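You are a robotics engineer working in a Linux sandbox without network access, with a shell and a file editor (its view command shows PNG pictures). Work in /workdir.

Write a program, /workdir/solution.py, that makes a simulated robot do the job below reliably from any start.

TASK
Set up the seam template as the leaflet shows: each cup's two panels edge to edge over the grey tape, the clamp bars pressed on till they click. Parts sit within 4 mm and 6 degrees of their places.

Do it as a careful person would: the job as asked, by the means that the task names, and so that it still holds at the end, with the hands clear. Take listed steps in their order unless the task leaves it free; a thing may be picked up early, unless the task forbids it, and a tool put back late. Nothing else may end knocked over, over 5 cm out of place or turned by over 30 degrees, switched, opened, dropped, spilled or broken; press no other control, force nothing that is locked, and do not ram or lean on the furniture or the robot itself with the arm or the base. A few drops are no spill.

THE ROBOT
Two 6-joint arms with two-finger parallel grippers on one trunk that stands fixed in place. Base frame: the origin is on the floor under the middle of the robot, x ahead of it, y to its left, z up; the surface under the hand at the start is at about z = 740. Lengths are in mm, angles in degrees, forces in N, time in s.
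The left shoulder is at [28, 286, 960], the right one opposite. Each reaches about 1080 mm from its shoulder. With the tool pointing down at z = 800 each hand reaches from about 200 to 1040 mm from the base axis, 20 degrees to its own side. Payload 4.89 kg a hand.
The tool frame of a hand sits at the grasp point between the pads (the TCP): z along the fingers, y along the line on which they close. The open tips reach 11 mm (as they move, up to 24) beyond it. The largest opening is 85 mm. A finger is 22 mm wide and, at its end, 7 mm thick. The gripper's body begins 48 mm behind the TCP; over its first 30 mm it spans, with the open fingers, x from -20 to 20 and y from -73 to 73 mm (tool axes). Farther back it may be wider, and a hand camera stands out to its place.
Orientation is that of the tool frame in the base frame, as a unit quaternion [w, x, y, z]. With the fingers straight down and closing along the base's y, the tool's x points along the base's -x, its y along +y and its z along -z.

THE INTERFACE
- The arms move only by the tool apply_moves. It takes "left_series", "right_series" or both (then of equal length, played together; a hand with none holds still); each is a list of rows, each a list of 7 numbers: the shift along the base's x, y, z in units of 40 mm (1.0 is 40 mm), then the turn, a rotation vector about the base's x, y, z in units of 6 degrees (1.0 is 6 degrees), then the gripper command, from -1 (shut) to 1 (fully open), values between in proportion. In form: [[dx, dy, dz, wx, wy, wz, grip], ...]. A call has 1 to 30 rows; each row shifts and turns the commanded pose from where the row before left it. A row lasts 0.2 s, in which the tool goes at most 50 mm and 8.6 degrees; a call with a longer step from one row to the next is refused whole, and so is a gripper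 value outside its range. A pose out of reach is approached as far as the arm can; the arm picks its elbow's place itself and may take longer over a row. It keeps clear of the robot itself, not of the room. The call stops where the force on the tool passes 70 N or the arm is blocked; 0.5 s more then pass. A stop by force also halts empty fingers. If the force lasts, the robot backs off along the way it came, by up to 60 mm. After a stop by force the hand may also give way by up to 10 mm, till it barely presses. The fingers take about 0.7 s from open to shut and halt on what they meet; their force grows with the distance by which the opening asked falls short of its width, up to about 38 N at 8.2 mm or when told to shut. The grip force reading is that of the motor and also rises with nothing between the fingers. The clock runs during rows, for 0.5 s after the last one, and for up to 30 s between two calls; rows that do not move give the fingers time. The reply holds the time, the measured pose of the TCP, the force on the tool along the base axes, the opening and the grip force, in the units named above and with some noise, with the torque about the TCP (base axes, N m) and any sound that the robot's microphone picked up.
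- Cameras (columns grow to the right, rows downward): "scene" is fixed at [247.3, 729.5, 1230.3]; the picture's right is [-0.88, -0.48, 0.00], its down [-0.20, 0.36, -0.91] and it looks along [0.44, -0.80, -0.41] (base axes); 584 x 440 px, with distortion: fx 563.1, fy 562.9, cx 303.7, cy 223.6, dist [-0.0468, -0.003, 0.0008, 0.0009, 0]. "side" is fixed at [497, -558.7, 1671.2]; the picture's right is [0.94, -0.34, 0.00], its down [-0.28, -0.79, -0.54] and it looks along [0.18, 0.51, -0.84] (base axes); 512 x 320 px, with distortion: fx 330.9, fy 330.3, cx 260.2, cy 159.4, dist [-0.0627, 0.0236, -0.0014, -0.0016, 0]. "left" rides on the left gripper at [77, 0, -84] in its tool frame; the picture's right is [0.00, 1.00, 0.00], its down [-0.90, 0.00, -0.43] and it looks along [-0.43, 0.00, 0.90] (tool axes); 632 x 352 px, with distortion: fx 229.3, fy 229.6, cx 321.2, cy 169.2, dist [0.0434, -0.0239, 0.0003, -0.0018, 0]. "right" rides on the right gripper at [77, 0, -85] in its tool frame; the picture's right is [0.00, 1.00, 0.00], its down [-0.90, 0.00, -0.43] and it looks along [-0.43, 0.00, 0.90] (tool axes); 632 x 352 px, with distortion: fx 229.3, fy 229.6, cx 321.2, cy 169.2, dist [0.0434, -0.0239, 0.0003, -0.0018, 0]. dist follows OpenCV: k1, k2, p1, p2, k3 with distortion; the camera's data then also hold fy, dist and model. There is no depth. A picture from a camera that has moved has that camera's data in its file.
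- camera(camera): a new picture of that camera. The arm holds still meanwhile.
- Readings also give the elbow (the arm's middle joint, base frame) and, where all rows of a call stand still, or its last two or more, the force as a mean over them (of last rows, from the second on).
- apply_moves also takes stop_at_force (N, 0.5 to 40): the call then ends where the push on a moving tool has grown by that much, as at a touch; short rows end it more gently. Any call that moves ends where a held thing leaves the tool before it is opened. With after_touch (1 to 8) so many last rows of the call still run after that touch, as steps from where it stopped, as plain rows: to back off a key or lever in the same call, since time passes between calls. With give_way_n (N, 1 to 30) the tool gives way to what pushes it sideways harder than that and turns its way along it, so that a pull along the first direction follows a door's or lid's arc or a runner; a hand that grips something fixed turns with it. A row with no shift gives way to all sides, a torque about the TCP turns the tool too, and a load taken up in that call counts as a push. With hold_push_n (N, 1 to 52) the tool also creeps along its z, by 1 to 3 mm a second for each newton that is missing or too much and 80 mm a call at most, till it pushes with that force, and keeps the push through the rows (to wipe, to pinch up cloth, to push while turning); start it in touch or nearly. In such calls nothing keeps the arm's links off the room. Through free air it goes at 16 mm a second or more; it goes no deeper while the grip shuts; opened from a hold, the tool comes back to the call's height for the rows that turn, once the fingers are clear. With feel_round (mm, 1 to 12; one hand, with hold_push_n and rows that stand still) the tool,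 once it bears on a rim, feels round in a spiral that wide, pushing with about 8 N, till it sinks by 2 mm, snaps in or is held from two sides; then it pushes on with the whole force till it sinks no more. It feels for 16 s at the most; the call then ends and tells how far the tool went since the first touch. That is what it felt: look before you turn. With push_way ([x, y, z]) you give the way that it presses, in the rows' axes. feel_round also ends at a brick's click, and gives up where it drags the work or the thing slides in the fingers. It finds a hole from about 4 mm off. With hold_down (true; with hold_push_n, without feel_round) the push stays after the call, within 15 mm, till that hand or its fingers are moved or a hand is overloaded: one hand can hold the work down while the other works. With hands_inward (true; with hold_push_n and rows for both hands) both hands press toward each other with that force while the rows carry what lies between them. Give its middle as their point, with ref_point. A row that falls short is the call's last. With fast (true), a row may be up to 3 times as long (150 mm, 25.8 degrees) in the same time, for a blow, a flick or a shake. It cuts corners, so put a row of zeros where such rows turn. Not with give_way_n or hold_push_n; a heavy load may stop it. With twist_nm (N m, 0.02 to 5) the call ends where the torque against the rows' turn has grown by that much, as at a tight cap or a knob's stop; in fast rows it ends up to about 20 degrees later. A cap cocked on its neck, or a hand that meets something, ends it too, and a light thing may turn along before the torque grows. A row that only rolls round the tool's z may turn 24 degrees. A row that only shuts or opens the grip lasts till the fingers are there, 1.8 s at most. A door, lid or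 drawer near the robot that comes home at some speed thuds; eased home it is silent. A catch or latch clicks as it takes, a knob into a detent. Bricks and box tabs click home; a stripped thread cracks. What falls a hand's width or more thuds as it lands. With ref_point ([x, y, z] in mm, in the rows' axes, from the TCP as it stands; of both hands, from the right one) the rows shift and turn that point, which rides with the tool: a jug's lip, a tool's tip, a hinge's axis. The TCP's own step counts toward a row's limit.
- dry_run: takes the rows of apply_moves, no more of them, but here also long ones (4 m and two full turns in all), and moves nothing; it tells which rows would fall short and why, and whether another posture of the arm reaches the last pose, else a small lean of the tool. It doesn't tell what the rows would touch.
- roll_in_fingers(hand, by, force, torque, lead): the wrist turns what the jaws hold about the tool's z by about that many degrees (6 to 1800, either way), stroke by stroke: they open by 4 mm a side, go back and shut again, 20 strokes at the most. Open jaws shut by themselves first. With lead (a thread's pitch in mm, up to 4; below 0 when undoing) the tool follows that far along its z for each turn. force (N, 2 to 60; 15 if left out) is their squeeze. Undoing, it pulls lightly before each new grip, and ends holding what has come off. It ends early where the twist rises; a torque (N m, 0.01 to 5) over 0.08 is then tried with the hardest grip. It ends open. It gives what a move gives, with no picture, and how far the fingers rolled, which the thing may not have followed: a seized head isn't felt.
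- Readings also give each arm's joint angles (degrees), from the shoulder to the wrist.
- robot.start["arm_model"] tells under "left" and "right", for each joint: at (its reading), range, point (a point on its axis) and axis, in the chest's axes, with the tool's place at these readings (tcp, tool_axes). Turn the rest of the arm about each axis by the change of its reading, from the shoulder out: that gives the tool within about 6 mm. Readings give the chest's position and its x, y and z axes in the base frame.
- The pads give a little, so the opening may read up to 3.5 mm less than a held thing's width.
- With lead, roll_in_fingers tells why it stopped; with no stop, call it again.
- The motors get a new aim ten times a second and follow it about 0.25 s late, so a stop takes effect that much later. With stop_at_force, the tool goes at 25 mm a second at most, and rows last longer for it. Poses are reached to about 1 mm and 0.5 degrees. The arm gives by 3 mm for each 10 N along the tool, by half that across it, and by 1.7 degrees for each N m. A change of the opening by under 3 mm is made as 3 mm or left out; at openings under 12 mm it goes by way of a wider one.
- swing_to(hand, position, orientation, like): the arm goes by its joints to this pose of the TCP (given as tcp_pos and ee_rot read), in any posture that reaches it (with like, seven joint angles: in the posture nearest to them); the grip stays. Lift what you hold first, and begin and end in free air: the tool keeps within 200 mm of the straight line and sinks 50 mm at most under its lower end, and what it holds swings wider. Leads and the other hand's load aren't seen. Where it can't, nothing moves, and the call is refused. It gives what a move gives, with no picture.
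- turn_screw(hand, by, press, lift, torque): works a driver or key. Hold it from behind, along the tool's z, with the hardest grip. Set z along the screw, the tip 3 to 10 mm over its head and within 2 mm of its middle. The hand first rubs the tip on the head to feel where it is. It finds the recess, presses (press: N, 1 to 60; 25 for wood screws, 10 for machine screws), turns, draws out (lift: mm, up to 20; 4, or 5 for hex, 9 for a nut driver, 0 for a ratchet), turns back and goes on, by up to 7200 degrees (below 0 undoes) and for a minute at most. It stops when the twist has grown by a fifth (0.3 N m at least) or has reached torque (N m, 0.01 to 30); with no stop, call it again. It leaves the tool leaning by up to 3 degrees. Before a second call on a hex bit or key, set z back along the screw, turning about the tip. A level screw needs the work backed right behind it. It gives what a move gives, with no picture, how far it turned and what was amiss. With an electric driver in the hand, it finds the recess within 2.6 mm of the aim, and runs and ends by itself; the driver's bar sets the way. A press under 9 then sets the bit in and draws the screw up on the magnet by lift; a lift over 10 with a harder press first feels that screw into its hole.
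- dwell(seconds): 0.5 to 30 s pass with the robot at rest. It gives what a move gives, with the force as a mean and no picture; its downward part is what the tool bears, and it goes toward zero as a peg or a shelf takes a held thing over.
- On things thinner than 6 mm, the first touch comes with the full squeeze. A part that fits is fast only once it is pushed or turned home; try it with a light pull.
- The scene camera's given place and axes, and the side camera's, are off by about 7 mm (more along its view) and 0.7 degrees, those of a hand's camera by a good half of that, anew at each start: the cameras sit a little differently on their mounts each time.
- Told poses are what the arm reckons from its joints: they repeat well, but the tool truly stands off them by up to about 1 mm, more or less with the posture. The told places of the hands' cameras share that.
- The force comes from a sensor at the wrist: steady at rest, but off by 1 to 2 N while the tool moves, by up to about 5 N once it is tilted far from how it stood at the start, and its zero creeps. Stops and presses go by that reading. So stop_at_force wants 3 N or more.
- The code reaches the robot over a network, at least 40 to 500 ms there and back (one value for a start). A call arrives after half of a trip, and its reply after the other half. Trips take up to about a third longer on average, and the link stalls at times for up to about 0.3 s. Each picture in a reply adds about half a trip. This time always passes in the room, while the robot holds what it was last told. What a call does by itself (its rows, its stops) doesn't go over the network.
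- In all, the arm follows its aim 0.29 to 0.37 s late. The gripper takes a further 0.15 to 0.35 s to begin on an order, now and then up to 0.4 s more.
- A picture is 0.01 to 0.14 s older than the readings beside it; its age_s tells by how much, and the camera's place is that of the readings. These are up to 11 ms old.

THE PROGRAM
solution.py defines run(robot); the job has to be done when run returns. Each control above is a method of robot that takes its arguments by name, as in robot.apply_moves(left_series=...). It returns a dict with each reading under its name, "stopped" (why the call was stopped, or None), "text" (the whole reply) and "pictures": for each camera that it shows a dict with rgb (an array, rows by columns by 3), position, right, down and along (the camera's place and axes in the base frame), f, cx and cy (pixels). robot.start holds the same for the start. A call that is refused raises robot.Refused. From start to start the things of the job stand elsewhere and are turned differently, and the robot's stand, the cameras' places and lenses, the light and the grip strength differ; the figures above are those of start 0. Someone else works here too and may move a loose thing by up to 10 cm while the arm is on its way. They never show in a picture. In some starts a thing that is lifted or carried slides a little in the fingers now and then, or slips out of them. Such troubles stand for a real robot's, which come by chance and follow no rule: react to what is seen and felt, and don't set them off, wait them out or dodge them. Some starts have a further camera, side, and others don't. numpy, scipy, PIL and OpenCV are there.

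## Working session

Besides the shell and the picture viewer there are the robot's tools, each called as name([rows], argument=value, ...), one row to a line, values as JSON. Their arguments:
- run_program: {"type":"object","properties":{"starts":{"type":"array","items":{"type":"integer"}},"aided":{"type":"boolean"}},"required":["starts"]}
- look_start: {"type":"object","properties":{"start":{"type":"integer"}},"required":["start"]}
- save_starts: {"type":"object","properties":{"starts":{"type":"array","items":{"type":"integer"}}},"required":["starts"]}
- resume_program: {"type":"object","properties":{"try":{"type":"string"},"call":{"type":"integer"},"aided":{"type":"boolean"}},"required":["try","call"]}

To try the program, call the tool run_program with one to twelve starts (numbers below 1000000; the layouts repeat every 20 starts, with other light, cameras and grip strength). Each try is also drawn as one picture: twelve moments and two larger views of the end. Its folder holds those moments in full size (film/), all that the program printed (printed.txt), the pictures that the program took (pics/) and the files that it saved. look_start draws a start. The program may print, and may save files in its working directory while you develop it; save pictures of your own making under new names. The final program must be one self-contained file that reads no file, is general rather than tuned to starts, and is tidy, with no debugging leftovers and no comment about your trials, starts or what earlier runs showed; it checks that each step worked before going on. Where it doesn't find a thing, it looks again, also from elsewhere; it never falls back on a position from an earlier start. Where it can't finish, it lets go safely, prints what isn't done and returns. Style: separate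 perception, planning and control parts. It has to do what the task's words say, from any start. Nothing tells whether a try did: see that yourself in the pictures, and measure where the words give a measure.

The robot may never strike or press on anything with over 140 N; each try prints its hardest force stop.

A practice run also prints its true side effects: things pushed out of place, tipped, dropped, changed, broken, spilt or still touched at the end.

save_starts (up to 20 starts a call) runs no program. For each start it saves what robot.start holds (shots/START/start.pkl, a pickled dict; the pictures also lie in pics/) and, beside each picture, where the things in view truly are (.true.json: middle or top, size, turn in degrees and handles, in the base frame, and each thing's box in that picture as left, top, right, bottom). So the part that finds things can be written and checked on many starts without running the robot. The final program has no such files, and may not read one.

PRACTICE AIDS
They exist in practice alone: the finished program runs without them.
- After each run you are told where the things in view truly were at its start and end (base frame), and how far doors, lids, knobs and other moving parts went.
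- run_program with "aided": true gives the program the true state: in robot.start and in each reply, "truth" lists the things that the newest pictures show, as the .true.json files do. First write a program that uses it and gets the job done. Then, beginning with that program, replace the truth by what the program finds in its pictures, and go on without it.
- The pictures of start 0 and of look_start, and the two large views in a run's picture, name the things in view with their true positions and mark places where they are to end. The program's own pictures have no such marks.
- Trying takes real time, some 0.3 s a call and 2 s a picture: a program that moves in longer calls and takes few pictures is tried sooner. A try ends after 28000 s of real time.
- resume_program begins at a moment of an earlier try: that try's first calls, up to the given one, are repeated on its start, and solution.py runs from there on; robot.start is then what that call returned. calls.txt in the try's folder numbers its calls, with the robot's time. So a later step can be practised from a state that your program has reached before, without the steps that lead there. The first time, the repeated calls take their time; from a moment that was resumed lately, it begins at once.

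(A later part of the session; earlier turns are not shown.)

```bash
cd /workdir && cat src/e_job.py src/z_debug.py off.py
```

```text
# ======================================================================================
# The job
# ======================================================================================

PARKING = (520.0, 420.0, 960.0)
LOOK_HEIGHT = 45.0
TRIES = 8


class Job:
    def __init__(self, robot):
        self.robot = robot
        self.arms = [Arm(robot, "left"), Arm(robot, "right")]
        self.scene = Scene()
        self.last_seen = {}

    # ---- Getting about and looking ----------------------------------------------------

    def park(self, arm):
        x, y, z = PARKING
        place = frame(x, arm.sign * y, z) @ FINGERS_DOWN
        if not is_near(arm.pose, place, 20, 5):
            arm.travel(place, min(arm.lowest(arm.pose) + 80, z - 60), FULL_OPENING)

    def go(self, arm, tool, opening=None):
        """Take this hand over the pose, with the other one out of its way."""
        for other in self.arms:
            if other is not arm:
                self.park(other)
        known = self.scene.template is not None
        arm.travel(tool, clear_height(self.scene) if known else TABLE_HEIGHT + 100, opening)

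    def nearest_arm(self, tool):
        return min(self.arms, key=lambda arm: reach_of(arm, tool))

    def look(self, arm):
        """Take a picture and learn from it, first of what the hand holds."""
        view = arm.view()
        if arm.part is not None:
            arm.part.pose = view.tool @ arm.hold
            pose = self.scene.locate_held(view, arm.part)
            if pose is None:
                raise Mishap(f"the {arm.part} isn't seen in the fingers")
            arm.part.pose, arm.hold = pose, inv(view.tool) @ pose
        self.last_seen.update({part: part.pose for part in self.scene.others()})
        self.scene.update(view)
        return view

    def find(self, part):
        """Look from one place after another till the part is found."""
        for tool in lookouts(self.scene, self.last_seen.get(part)):
            if part.pose is not None:
                return
            arm = self.nearest_arm(tool)
            if can_reach(arm, tool):
                self.go(arm, tool, FULL_OPENING)
                self.look(arm)
        if part.pose is None:
            raise Mishap(f"the {part} is nowhere to be seen")

    def measure(self, arm, part):
        """Measure the part under the hand; from two sides if it doesn't lie level."""
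        view = self.look(arm)
        if part.pose is None:
            return False
        fit = self.scene.locate([view], part, part.pose)
        if tilt_of(fit.pose) > 0.2 or fit.support < GOOD_FIT:
            here = arm.pose
            arm.move(raised(here @ frame(y=-45 * arm.sign), 30), TRAVEL)
            fit = self.scene.locate([view, arm.view()], part, fit.pose)
            arm.move(here, TRAVEL)
        if fit.support >= GOOD_FIT:
            part.pose = fit.pose
        return fit.support >= GOOD_FIT

    def inspect(self, colour, arm=None):
        """Look straight down on a cup and measure its panels."""
        tool = tool_over(self.scene.template @ frame(y=CUPS[colour]), 65, yaw_of(self.scene.template))
        arm = arm or self.nearest_arm(tool)
        self.go(arm, tool, FULL_OPENING)
        view = self.look(arm)
        for panel in self.scene.pairs[colour]:
            if panel.pose is not None and norm(panel.pose[:2, 3] - tool[:2, 3]) < 50:
                fit = self.scene.locate([view], panel, panel.pose)
                if fit.support >= GOOD_FIT:
                    panel.pose = fit.pose
        return view

    # ---- Getting ready ----------------------------------------------------------------

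    def first_views(self):
        for arm in self.arms:
            yield View(self.robot.start["pictures"][arm.side], arm.camera, arm.gap)
        for x, y, arm in product((600, 750, 450), (60, 300), self.arms):
            self.go(arm, frame(x, arm.sign * y, TABLE_HEIGHT + 240) @ FINGERS_DOWN)
            yield arm.view()

    def find_template(self):
        for view in self.first_views():
            fit = search_template(view, TABLE_HEIGHT + 2 * BOARD_THICKNESS)
            if fit.support >= GOOD_FIT and fit.count >= 3 * FEWEST_MARKS:
                self.scene.template = frame(*fit.pose[:3, 3], yaw_of(fit.pose))
                return
        raise Mishap("the template is nowhere to be seen")

    def calibrate(self, arm):
        """Find how the hand's camera really sits, from views of the template and a touch of it.
        The same views show where the parts on this side lie."""
        scene, side = self.scene, arm.sign
        views, fits = [], []
        for x, y, height, yaw in ((-170, 150, 190, 0), (-20, 250, 150, 0), (0, 100, 80, 70),
                                  (0, 100, 80, -70), (0, 100, 70, 0)):
            self.go(arm, tool_over(scene.template @ frame(x, side * y), height, yaw), FULL_OPENING)
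            views.append(arm.view())
            fit = refind_template(views[-1], scene.template, [], ANYHOW)
            if fit is not None:
                fits.append(fit)
        if len(fits) < 3:
            raise Mishap(f"the {arm.side} camera doesn't make out the template")
        arm.camera.white = plate_colour(fits)
        bare = max((frame(y=side * y) for y in (100, 65, 35)),
                   key=lambda spot: is_bare(fits[-1], spot))
        height = arm.feel_height(tool_over(fits[-1].pose @ bare, tip_reach(0) + 14), 30)
        correction, scene.template, error = fit_mount(fits, height)
        if error > 1.0:
            raise Mishap(f"the {arm.side} camera's views of the template disagree")
        arm.camera.correction = correction
        for view in views:
            scene.update(View(view.picture, arm.camera, view.gap))

    # ---- Moving parts -----------------------------------------------------------------

    def approach(self, part, goal):
        """Hover over the part till a close look bears out the plan for it."""
        for _ in range(4):
            self.find(part)
            expected = part.pose
            plan = plan_transfer(self.scene, self.arms, part, goal)
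            if plan is None:
                raise Mishap(f"there is no way to take the {part} to its place")
            self.go(plan.arm, part.pose @ plan.grip @ frame(z=-LOOK_HEIGHT), plan.opening)
            if self.measure(plan.arm, part) and is_near(part.pose, expected, 10, 8):
                final = plan_transfer(self.scene, self.arms, part, goal)
                if final and final.arm is plan.arm and is_near(final.grip, plan.grip, 30, 1):
                    plan.arm.opening = final.opening
                    plan.arm.move(part.pose @ final.grip @ frame(z=-LOOK_HEIGHT + 10), CARRY)
                    return final
        raise Mishap(f"the {part} can't be made out")

    def fetch(self, part, goal):
        """Pick the part up and carry it on toward the goal. Give the plan that was followed."""
        plan = self.approach(part, goal)
        plan.arm.grasp(part, plan.grip)
        plan.arm.lift(clear_height(self.scene))
        self.line_up(plan)
        return plan

    def target(self, plan):
        """The tool's pose that puts the held part at the plan's goal."""
        return self.scene.template @ plan.goal @ inv(plan.arm.hold)

    def line_up(self, plan):
        """Hover over the goal till a look shows the held part right over it."""
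        arm = plan.arm
        for _ in range(3):
            expected = self.target(plan)
            self.go(arm, expected)
            self.look(arm)
            if is_near(self.target(plan), expected, 5, 3):
                break
        else:
            raise Mishap(f"the {arm.part} doesn't stay over its place")
        pose = self.scene.template @ plan.goal
        if room_to_place(self.scene, arm.part, pose, inv(arm.hold))[0] < LEAST_ROOM - 1:
            raise Mishap(f"something is in the way of the {arm.part}")
        self.go(arm, self.target(plan))

    def set_down(self, plan):
        arm, part = plan.arm, plan.arm.part
        if arm.lower(self.target(plan), 3.0) > 3.0:
            raise Mishap(f"the {part} met something over its place")
        arm.release()
        part.pose = self.scene.template @ plan.goal

    def recover(self):
        """After a mishap: put back what is still held, get clear and look at what has happened."""
        for arm in self.arms:
            part = arm.part
            if part is not None and arm.gap > arm.held_gap - 3:
                try:
                    arm.ease_off()
                    self.go(arm, arm.origin)
                    arm.lower(arm.origin, 10.0)
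                    arm.release()
                except Mishap:
                    pass
            if arm.part is not None:
                self.last_seen[part], part.pose = part.pose, None
                arm.forget_part()
            if arm.lowest(arm.pose) < clear_height(self.scene) + 60:
                arm.ease_off()
                arm.release()
                place = frame(*arm.pose[:2, 3], self.scene.template[2, 3])
                self.go(arm, tool_over(place, 110, yaw_of(arm.pose @ FINGERS_DOWN)), FULL_OPENING)
                self.look(arm)

    # ---- The steps of the leaflet -----------------------------------------------------

    def push_seam_shut(self, colour, extra):
        scene = self.scene
        wide, slim = scene.pairs[colour]
        across = max(0.0, offset_in_cup(scene, wide)[1] + 0.5) + extra
        start = slim.pose @ frame(y=-5) @ PUSHER
        end = scene.template @ frame(y=CUPS[colour] + across) @ PUSHER
        arm = next(arm for arm in sorted(self.arms, key=lambda arm: -arm.lowest(arm.pose))[::-1]
                   if can_reach(arm, start) and can_reach(arm, end))
        self.go(arm, start, 0.0)
        arm.shove(start, end)
        slim.pose = scene.template @ frame(y=CUPS[colour] + across)
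        wide.pose = scene.template @ frame(y=CUPS[colour] + across)
        return arm

    def lay_pair(self, colour, pushes):
        """Take the next step toward this cup's pair lying edge to edge."""
        scene, cup = self.scene, frame(y=CUPS[colour])
        wide, slim = scene.pairs[colour]
        if not lies_within(scene, wide, 2.0, (-LEAD - 1.5, 2.0), 2.5):
            plan = self.fetch(wide, cup @ frame(y=-LEAD))
        elif not lies_within(scene, slim, 2.0, (-STAND_OFF - 8, 2.0), 7.0):
            plan = self.fetch(slim, cup @ frame(y=-STAND_OFF))
        else:
            self.inspect(colour, self.push_seam_shut(colour, 0.6 * pushes[colour]))
            pushes[colour] += 1
            return
        self.set_down(plan)
        if norm(plan.goal[:2, 3] - cup[:2, 3]) <= STAND_OFF:
            self.inspect(colour, plan.arm)

    def choose_bar(self, seat):
        loose = [bar for bar in self.scene.bars if not bar.clamped]
        if all(bar.pose is None for bar in loose):
            self.find(loose[0])
        plans = {bar: plan_direct(self.scene, self.arms, bar, bar.pose, seat)
                 for bar in loose if bar.pose is not None}
        return min(plans, key=lambda bar: plans[bar].cost if plans[bar] else np.inf)

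    def clamp(self, colour, seat):
        """Take a bar to the seat's two pins and press it on."""
        bar = self.choose_bar(seat)
        plan = self.fetch(bar, seat)
        arm = plan.arm
        if norm(plan.goal[:3, 3] - seat[:3, 3]) > 1:
            return self.set_down(plan)
        for _ in range(3):
            arm.move(raised(self.target(plan), PIN_HEIGHT - PIN_SHOULDER + 3), APPROACH, BUMP)
            self.look(arm)
            if not is_laid(self.scene, colour):
                raise Mishap(f"the {colour} panels have moved")
            target = self.target(plan)
            arm.move(raised(target, PIN_HEIGHT - PIN_SHOULDER + 2), CREEP)
            arm.settle(raised(target, PIN_HEIGHT - PIN_SHOULDER + 2), 0.3)
            arm.move(raised(arm.pose, target[2, 3] - arm.pose[2, 3] - 4), CREEP, BUMP)
            if arm.pose[2, 3] - target[2, 3] < 3.5:
                break
        else:
            raise Mishap("the bar's holes don't find the pins")
        if not arm.press() and not arm.move(raised(arm.pose, 8), 0.7, 3.0):
            raise Mishap("the bar doesn't click")
        arm.release(10.0)
        bar.pose, bar.clamped = self.scene.template @ plan.goal, True

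    def work(self):
        """Always take the leaflet's first step that isn't done and still has tries left."""
        scene, tries, pushes = self.scene, Counter(), Counter()
        while True:
            steps = [(colour, self.lay_pair, (colour, pushes))
                     for colour in CUPS if not is_laid(scene, colour)]
            steps += [(number, self.clamp, (colour, seat)) for number, (colour, seat) in enumerate(SEATS)
                      if is_laid(scene, colour) and bar_on(scene, seat) is None]
            steps = [step for step in steps if tries[step[0]] < TRIES]
            if not steps:
                return
            name, action, arguments = steps[0]
            tries[name] += 1
            try:
                action(*arguments)
            except Mishap as mishap:
                print(f"Trying again: {mishap}.")
                self.recover()

    def final_check(self):
        for colour in CUPS:
            self.inspect(colour)

    def unfinished(self):
        scene = self.scene
        if scene.template is None:
            return ["everything"]
        return ([f"laying the {colour} panels" for colour in CUPS if not is_laid(scene, colour)]
                + [f"a bar on the {colour} cup" for colour, seat in SEATS if not bar_on(scene, seat)])


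def run(robot):
    job = Job(robot)
    try:
        job.find_template()
        for arm in job.arms:
            job.calibrate(arm)
        job.work()
        job.final_check()
        for arm in job.arms:
            job.park(arm)
    except Mishap as mishap:
        print(f"Giving up: {mishap}.")
    left = job.unfinished()
    print("Not done: " + ", ".join(left) + "." if left else "The template is set up.")


# ---- debug ----
import pickle as _pk, time as _time, copy as _copy, traceback as _tb
_L=[]; _state={'n':0,'truth':None,'t':0,'job':None}
def _f(P): return 'None' if P is None else '[%.1f %.1f %.1f | %.1f t%.1f]'%(*P[:3,3],yaw_of(P),tilt_of(P))
class _R:
    def __init__(s,r): s.r=r; s.start=r.start; s.Refused=r.Refused
    def apply_moves(s,**k):
        o=s.r.apply_moves(**k); _state['n']+=1; _state['t']=o['t']; h='left' if 'left_series' in k else 'right'
        if o.get('truth'): _state['truth']=o['truth']
        print('  #%d %.0fs %s n%d g%s'%(_state['n'],o['t'],h[0],len(k[h+'_series']),k.get('stop_at_force','-')),o[h+'_tcp_pos'],'F',o[h+'_ft_force'],'gap',o[h+'_finger_gap'],o.get('heard',''),(o['stopped'] or '')[:110])
        return o
    def camera(s,**k):
        o=s.r.camera(**k); _state['n']+=1
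        if o.get('truth'): _state['truth']=o['truth']
        return o
def _err(p,pose=None):
    pose=p.pose if pose is None else pose
    if not _state['truth'] or pose is None: return ''
    o=p.shape.prisms[0].outline; c=carry(pose,[*((o.min(0)+o.max(0))/2),9.5 if p.shape is BAR else 2.5])
    T=[t for t in _state['truth'] if t['name'].split()[0]==p.shape.name.split()[0]]
    if not T: return ''
    t=min(T,key=lambda t:norm(c-t['centre']))
    return 'err %s yaw %.1f tilt %s'%(np.round(c-t['centre'],1),(yaw_of(pose)-t['yaw']-90+90)%180-90,t['tilt'])
_view=Arm.view
def _v(self):
    v=_view(self); v.n=_state['n']; j=_state['job']
    _L.append(dict(n=v.n,side=self.side,gap=v.gap,cam=_copy.deepcopy(vars(self.camera)),template=j.scene.template,truth=_state['truth'],hold=self.hold,
        parts=[(p.pose,p.held,p.clamped) for p in j.scene.parts]))
    print('  #%d picture %s'%(v.n,self.side)); return v
Arm.view=_v
_upd=Scene.update
def _u(self,view):
    t0=_time.process_time(); old=[None if p.pose is None else p.pose.copy() for p in self.parts]; _upd(self,view)
    print('    update %.1fs template'%(_time.process_time()-t0),_f(self.template))
    for i,(p,o) in enumerate(zip(self.parts,old)):
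        if (o is None)!=(p.pose is None) or (o is not None and not is_near(o,p.pose,2,2)): print('      *',i,p,_f(o),'->',_f(p.pose),_err(p))
Scene.update=_u
_loc=Scene.locate
def _l(self,views,part,guess):
    f=_loc(self,views,part,guess)
    if part.pose is not None: print('    locate',part,len(views),_f(f.pose),'on T',_f(inv(self.template)@f.pose),'sup %.2f/%d'%(f.support,f.count),_err(part,f.pose))
    return f
Scene.locate=_l
_lh=Scene.locate_held
def _h(self,view,part):
    P=_lh(self,view,part)
    print('    held',part,None if P is None else ('change %s %s'%(np.round((inv(part.pose)@P)[:3,3],1),np.round(turn_between(part.pose,P),1)),_err(part,P)))
    return P
Scene.locate_held=_h
_fm=fit_mount
def fit_mount(fits,h):
    r=_fm(fits,h); print('    mount',np.round(r[0][:3,3],1),np.round(turn_between(np.eye(4),r[0]),2),_f(r[1]),'err %.2f'%r[2],[(round(f.support,2),int(f.count)) for f in fits],np.round(fits[0].edges[0].view.camera.white)); return r
def _wrap(name):
    g=getattr(Job,name)
    def w(self,*a):
        print('>',name,*[_f(x) if isinstance(x,np.ndarray) else getattr(x,'side',str(x)[:30]) for x in a if not isinstance(x,Plan)]); return g(self,*a)
    setattr(Job,name,w)
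for _n in('fetch','set_down','recover','clamp','push_seam_shut','inspect','calibrate'): _wrap(_n)
_init=Job.__init__
def _i(self,r): _init(self,r); _state['job']=self
Job.__init__=_i
_run=run
def run(robot):
    import sys,io
    buf=io.StringIO(); out=sys.stdout; sys.stdout=buf; t0=_time.time()
    try: _run(_R(robot))
    except Exception: _tb.print_exc(file=buf)
    finally:
        sc=_state['job'].scene
        if sc.template is not None:
            print('FINAL',[(c,np.round(offset_in_cup(sc,w),1).tolist(),np.round(offset_in_cup(sc,s),1).tolist()) for c,(w,s) in sc.pairs.items()])
        sys.stdout=out; open('trace.txt','w').write(buf.getvalue()); _pk.dump(_L,open('log.pkl','wb'))
        for line in buf.getvalue().splitlines():
            if not line.startswith((' ','>')) or 'File' in line: print(line)
        print('calls',_state['n'],'pictures',len(_L),'robot s',_state['t'],'real s',round(_time.time()-t0),'cpu',round(_time.process_time()))
import importlib,json,pickle,glob,sys
from core import *
import core
np.set_printoptions(precision=2,suppress=True,linewidth=200)
def load(run):
    d=glob.glob(f'runs/{run:03d}_*')[0]; out={}
    fs=sorted((f[:-4] for f in glob.glob(d+'/pics/*.png') if '/000_' not in f),key=lambda f:int(f.split('/')[-1].split('_')[0]))
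    for e,f in zip(pickle.load(open(d+'/log.pkl','rb')),fs):
        assert f.endswith(e['side']); e['base']=f; out[e['n']]=e
    return out
def view(e,cam=None):
    p=json.load(open(e['base']+'.json')); p['rgb']=cv2.imread(e['base']+'.png')[:,:,::-1].copy()
    c=Camera.__new__(Camera); vars(c).update(cam or e['cam']); return View(p,c,e['gap'])
def scene(e):
    s=Scene(); s.template=e['template']
    for p,(P,h,c) in zip(s.parts,e['parts']): p.pose,p.held,p.clamped=P,h,c
    return s
def ff(P): return 'None' if P is None else '[%.1f %.1f %.1f | %.1f t%.1f]'%(*P[:3,3],yaw_of(P),tilt_of(P))
def crop(v,part,pose,fit=None,Z=4,pad=10):
    im=cv2.resize((np.clip(v.rgb,0,1.2)**.7*220).astype(np.uint8)[:,:,::-1],None,fx=Z,fy=Z,interpolation=cv2.INTER_CUBIC)
    pts=silhouette(part.shape.prisms,carry(inv(pose),v.pose[:3,3]))[0]; px=v.project(carry(pose,pts))
    for q in px: cv2.circle(im,tuple(np.int32((q+.5)*Z)),1,(0,255,0),-1)
    if fit is not None:
        for q in fit.edges[0].pixels: cv2.circle(im,tuple(np.int32((q+.5)*Z)),2,(0,0,255),-1)
    a=np.maximum(np.int32((px.min(0)-pad)*Z),0); b=np.int32((px.max(0)+pad)*Z)
    return im[a[1]:b[1],a[0]:b[0]]
def save(ims,name='tmp/a.png',nc=99):
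    rows=[]
    for k in range(0,len(ims),nc):
        r=ims[k:k+nc]; H=max(i.shape[0] for i in r); rows.append(np.hstack([np.pad(i,((0,H-i.shape[0]),(0,4),(0,0))) for i in r]))
    W=max(r.shape[1] for r in rows); cv2.imwrite(name,np.vstack([np.pad(r,((0,4),(0,W-r.shape[1]),(0,0))) for r in rows]))
def tposes(e,shape):
    out=[]
    for t in e['truth']:
        if t['name'].split()[0]==shape.name.split()[0]:
            o=shape.prisms[0].outline; c=(o.min(0)+o.max(0))/2
            out.append(frame(*t['centre'][:2],t['foot_top_z'][0],t['yaw']+90)@frame(-c[0],-c[1]))
    return out
```

```bash
cd /workdir && ls runs runs/009* runs/009*/pics | head -120; cat t5.py t6.py; nproc; free -g
```

```text
runs:
002_start1
003_start0
004_start0
005_start0
006_start0
007_start0
008_start0
009_start0

runs/009_start0:
calls.txt
film
film.png
log.pkl
pics
printed.txt
solution.py
trace.txt

runs/009_start0/pics:
000_left.json
000_left.png
000_right.json
000_right.png
000_scene.json
000_scene.png
000_side.json
000_side.png
004_left.json
004_left.png
006_left.json
006_left.png
009_left.json
009_left.png
012_left.json
012_left.png
014_left.json
014_left.png
025_right.json
025_right.png
027_right.json
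027_right.png
030_right.json
030_right.png
033_right.json
033_right.png
035_right.json
035_right.png
046_left.json
046_left.png
055_left.json
055_left.png
066_left.json
066_left.png
069_left.json
069_left.png
072_left.json
072_left.png
082_left.json
082_left.png
090_left.json
090_left.png
095_right.json
095_right.png
103_right.json
103_right.png
115_right.json
115_right.png
117_right.json
117_right.png
119_right.json
119_right.png
123_right.json
123_right.png
125_right.json
125_right.png
137_right.json
137_right.png
145_right.json
145_right.png
147_right.json
147_right.png
149_right.json
149_right.png
158_right.json
158_right.png
167_right.json
167_right.png
180_right.json
180_right.png
183_right.json
183_right.png
187_left.json
187_left.png
195_left.json
195_left.png
203_left.json
203_left.png
207_right.json
207_right.png
211_right.json
211_right.png
213_right.json
213_right.png
215_right.json
215_right.png
218_right.json
218_right.png
220_right.json
220_right.png
232_right.json
232_right.png
243_right.json
243_right.png
245_right.json
245_right.png
248_right.json
248_right.png
250_right.json
from off import *
L=load(9); ims=[]
for n,i in((49,0),(69,2),(92,2),(262,4),(262,5),(33,0),(40,0),(80,3)):
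    e=L[n]; v=view(e); s=scene(e); p=s.parts[i]
    g=p.pose if p.held else frame(*p.pose[:2,3],755.8,yaw_of(p.pose))
    f=fit_part([v],p,g,s.others(p),ON_A_LEVEL); print(n,ff(f.pose),f.support)
    ims.append(crop(v,p,f.pose,f,Z=4))
save(ims,nc=4)
from off import *
L=load(9)
for n,i in((33,0),(54,2),(155,4),(73,3),(173,5),(236,5),(264,11),(281,8),(283,8)):
    e=L[n]; v=view(e); s=scene(e); p=s.parts[i]
    g=frame(*p.pose[:2,3],755.8-8*(i>5),yaw_of(p.pose))
    f=fit_part([v],p,g,s.others(p),ON_A_LEVEL); E=f.edges[0]; r=-misfit(E,f.pose)
    o=p.shape.prisms[0].outline; pr=p.shape.prisms[0]
    k=(E.points@pr.normals[:len(o)].T-pr.offsets[:len(o)]).argmax(1)
    mm=norm(carry(f.pose,E.points)-v.pose[:3,3],axis=1)/229
    print(n,p,ff(f.pose),round(f.support,2),'px',np.array([np.median(r[k==j]) for j in range(len(o))]))
    if i>5: print('    ',r.round(1))
2
               total        used        free      shared  buff/cache   available
Mem:               3           0           3           0           0           3
Swap:              0           0           0
```

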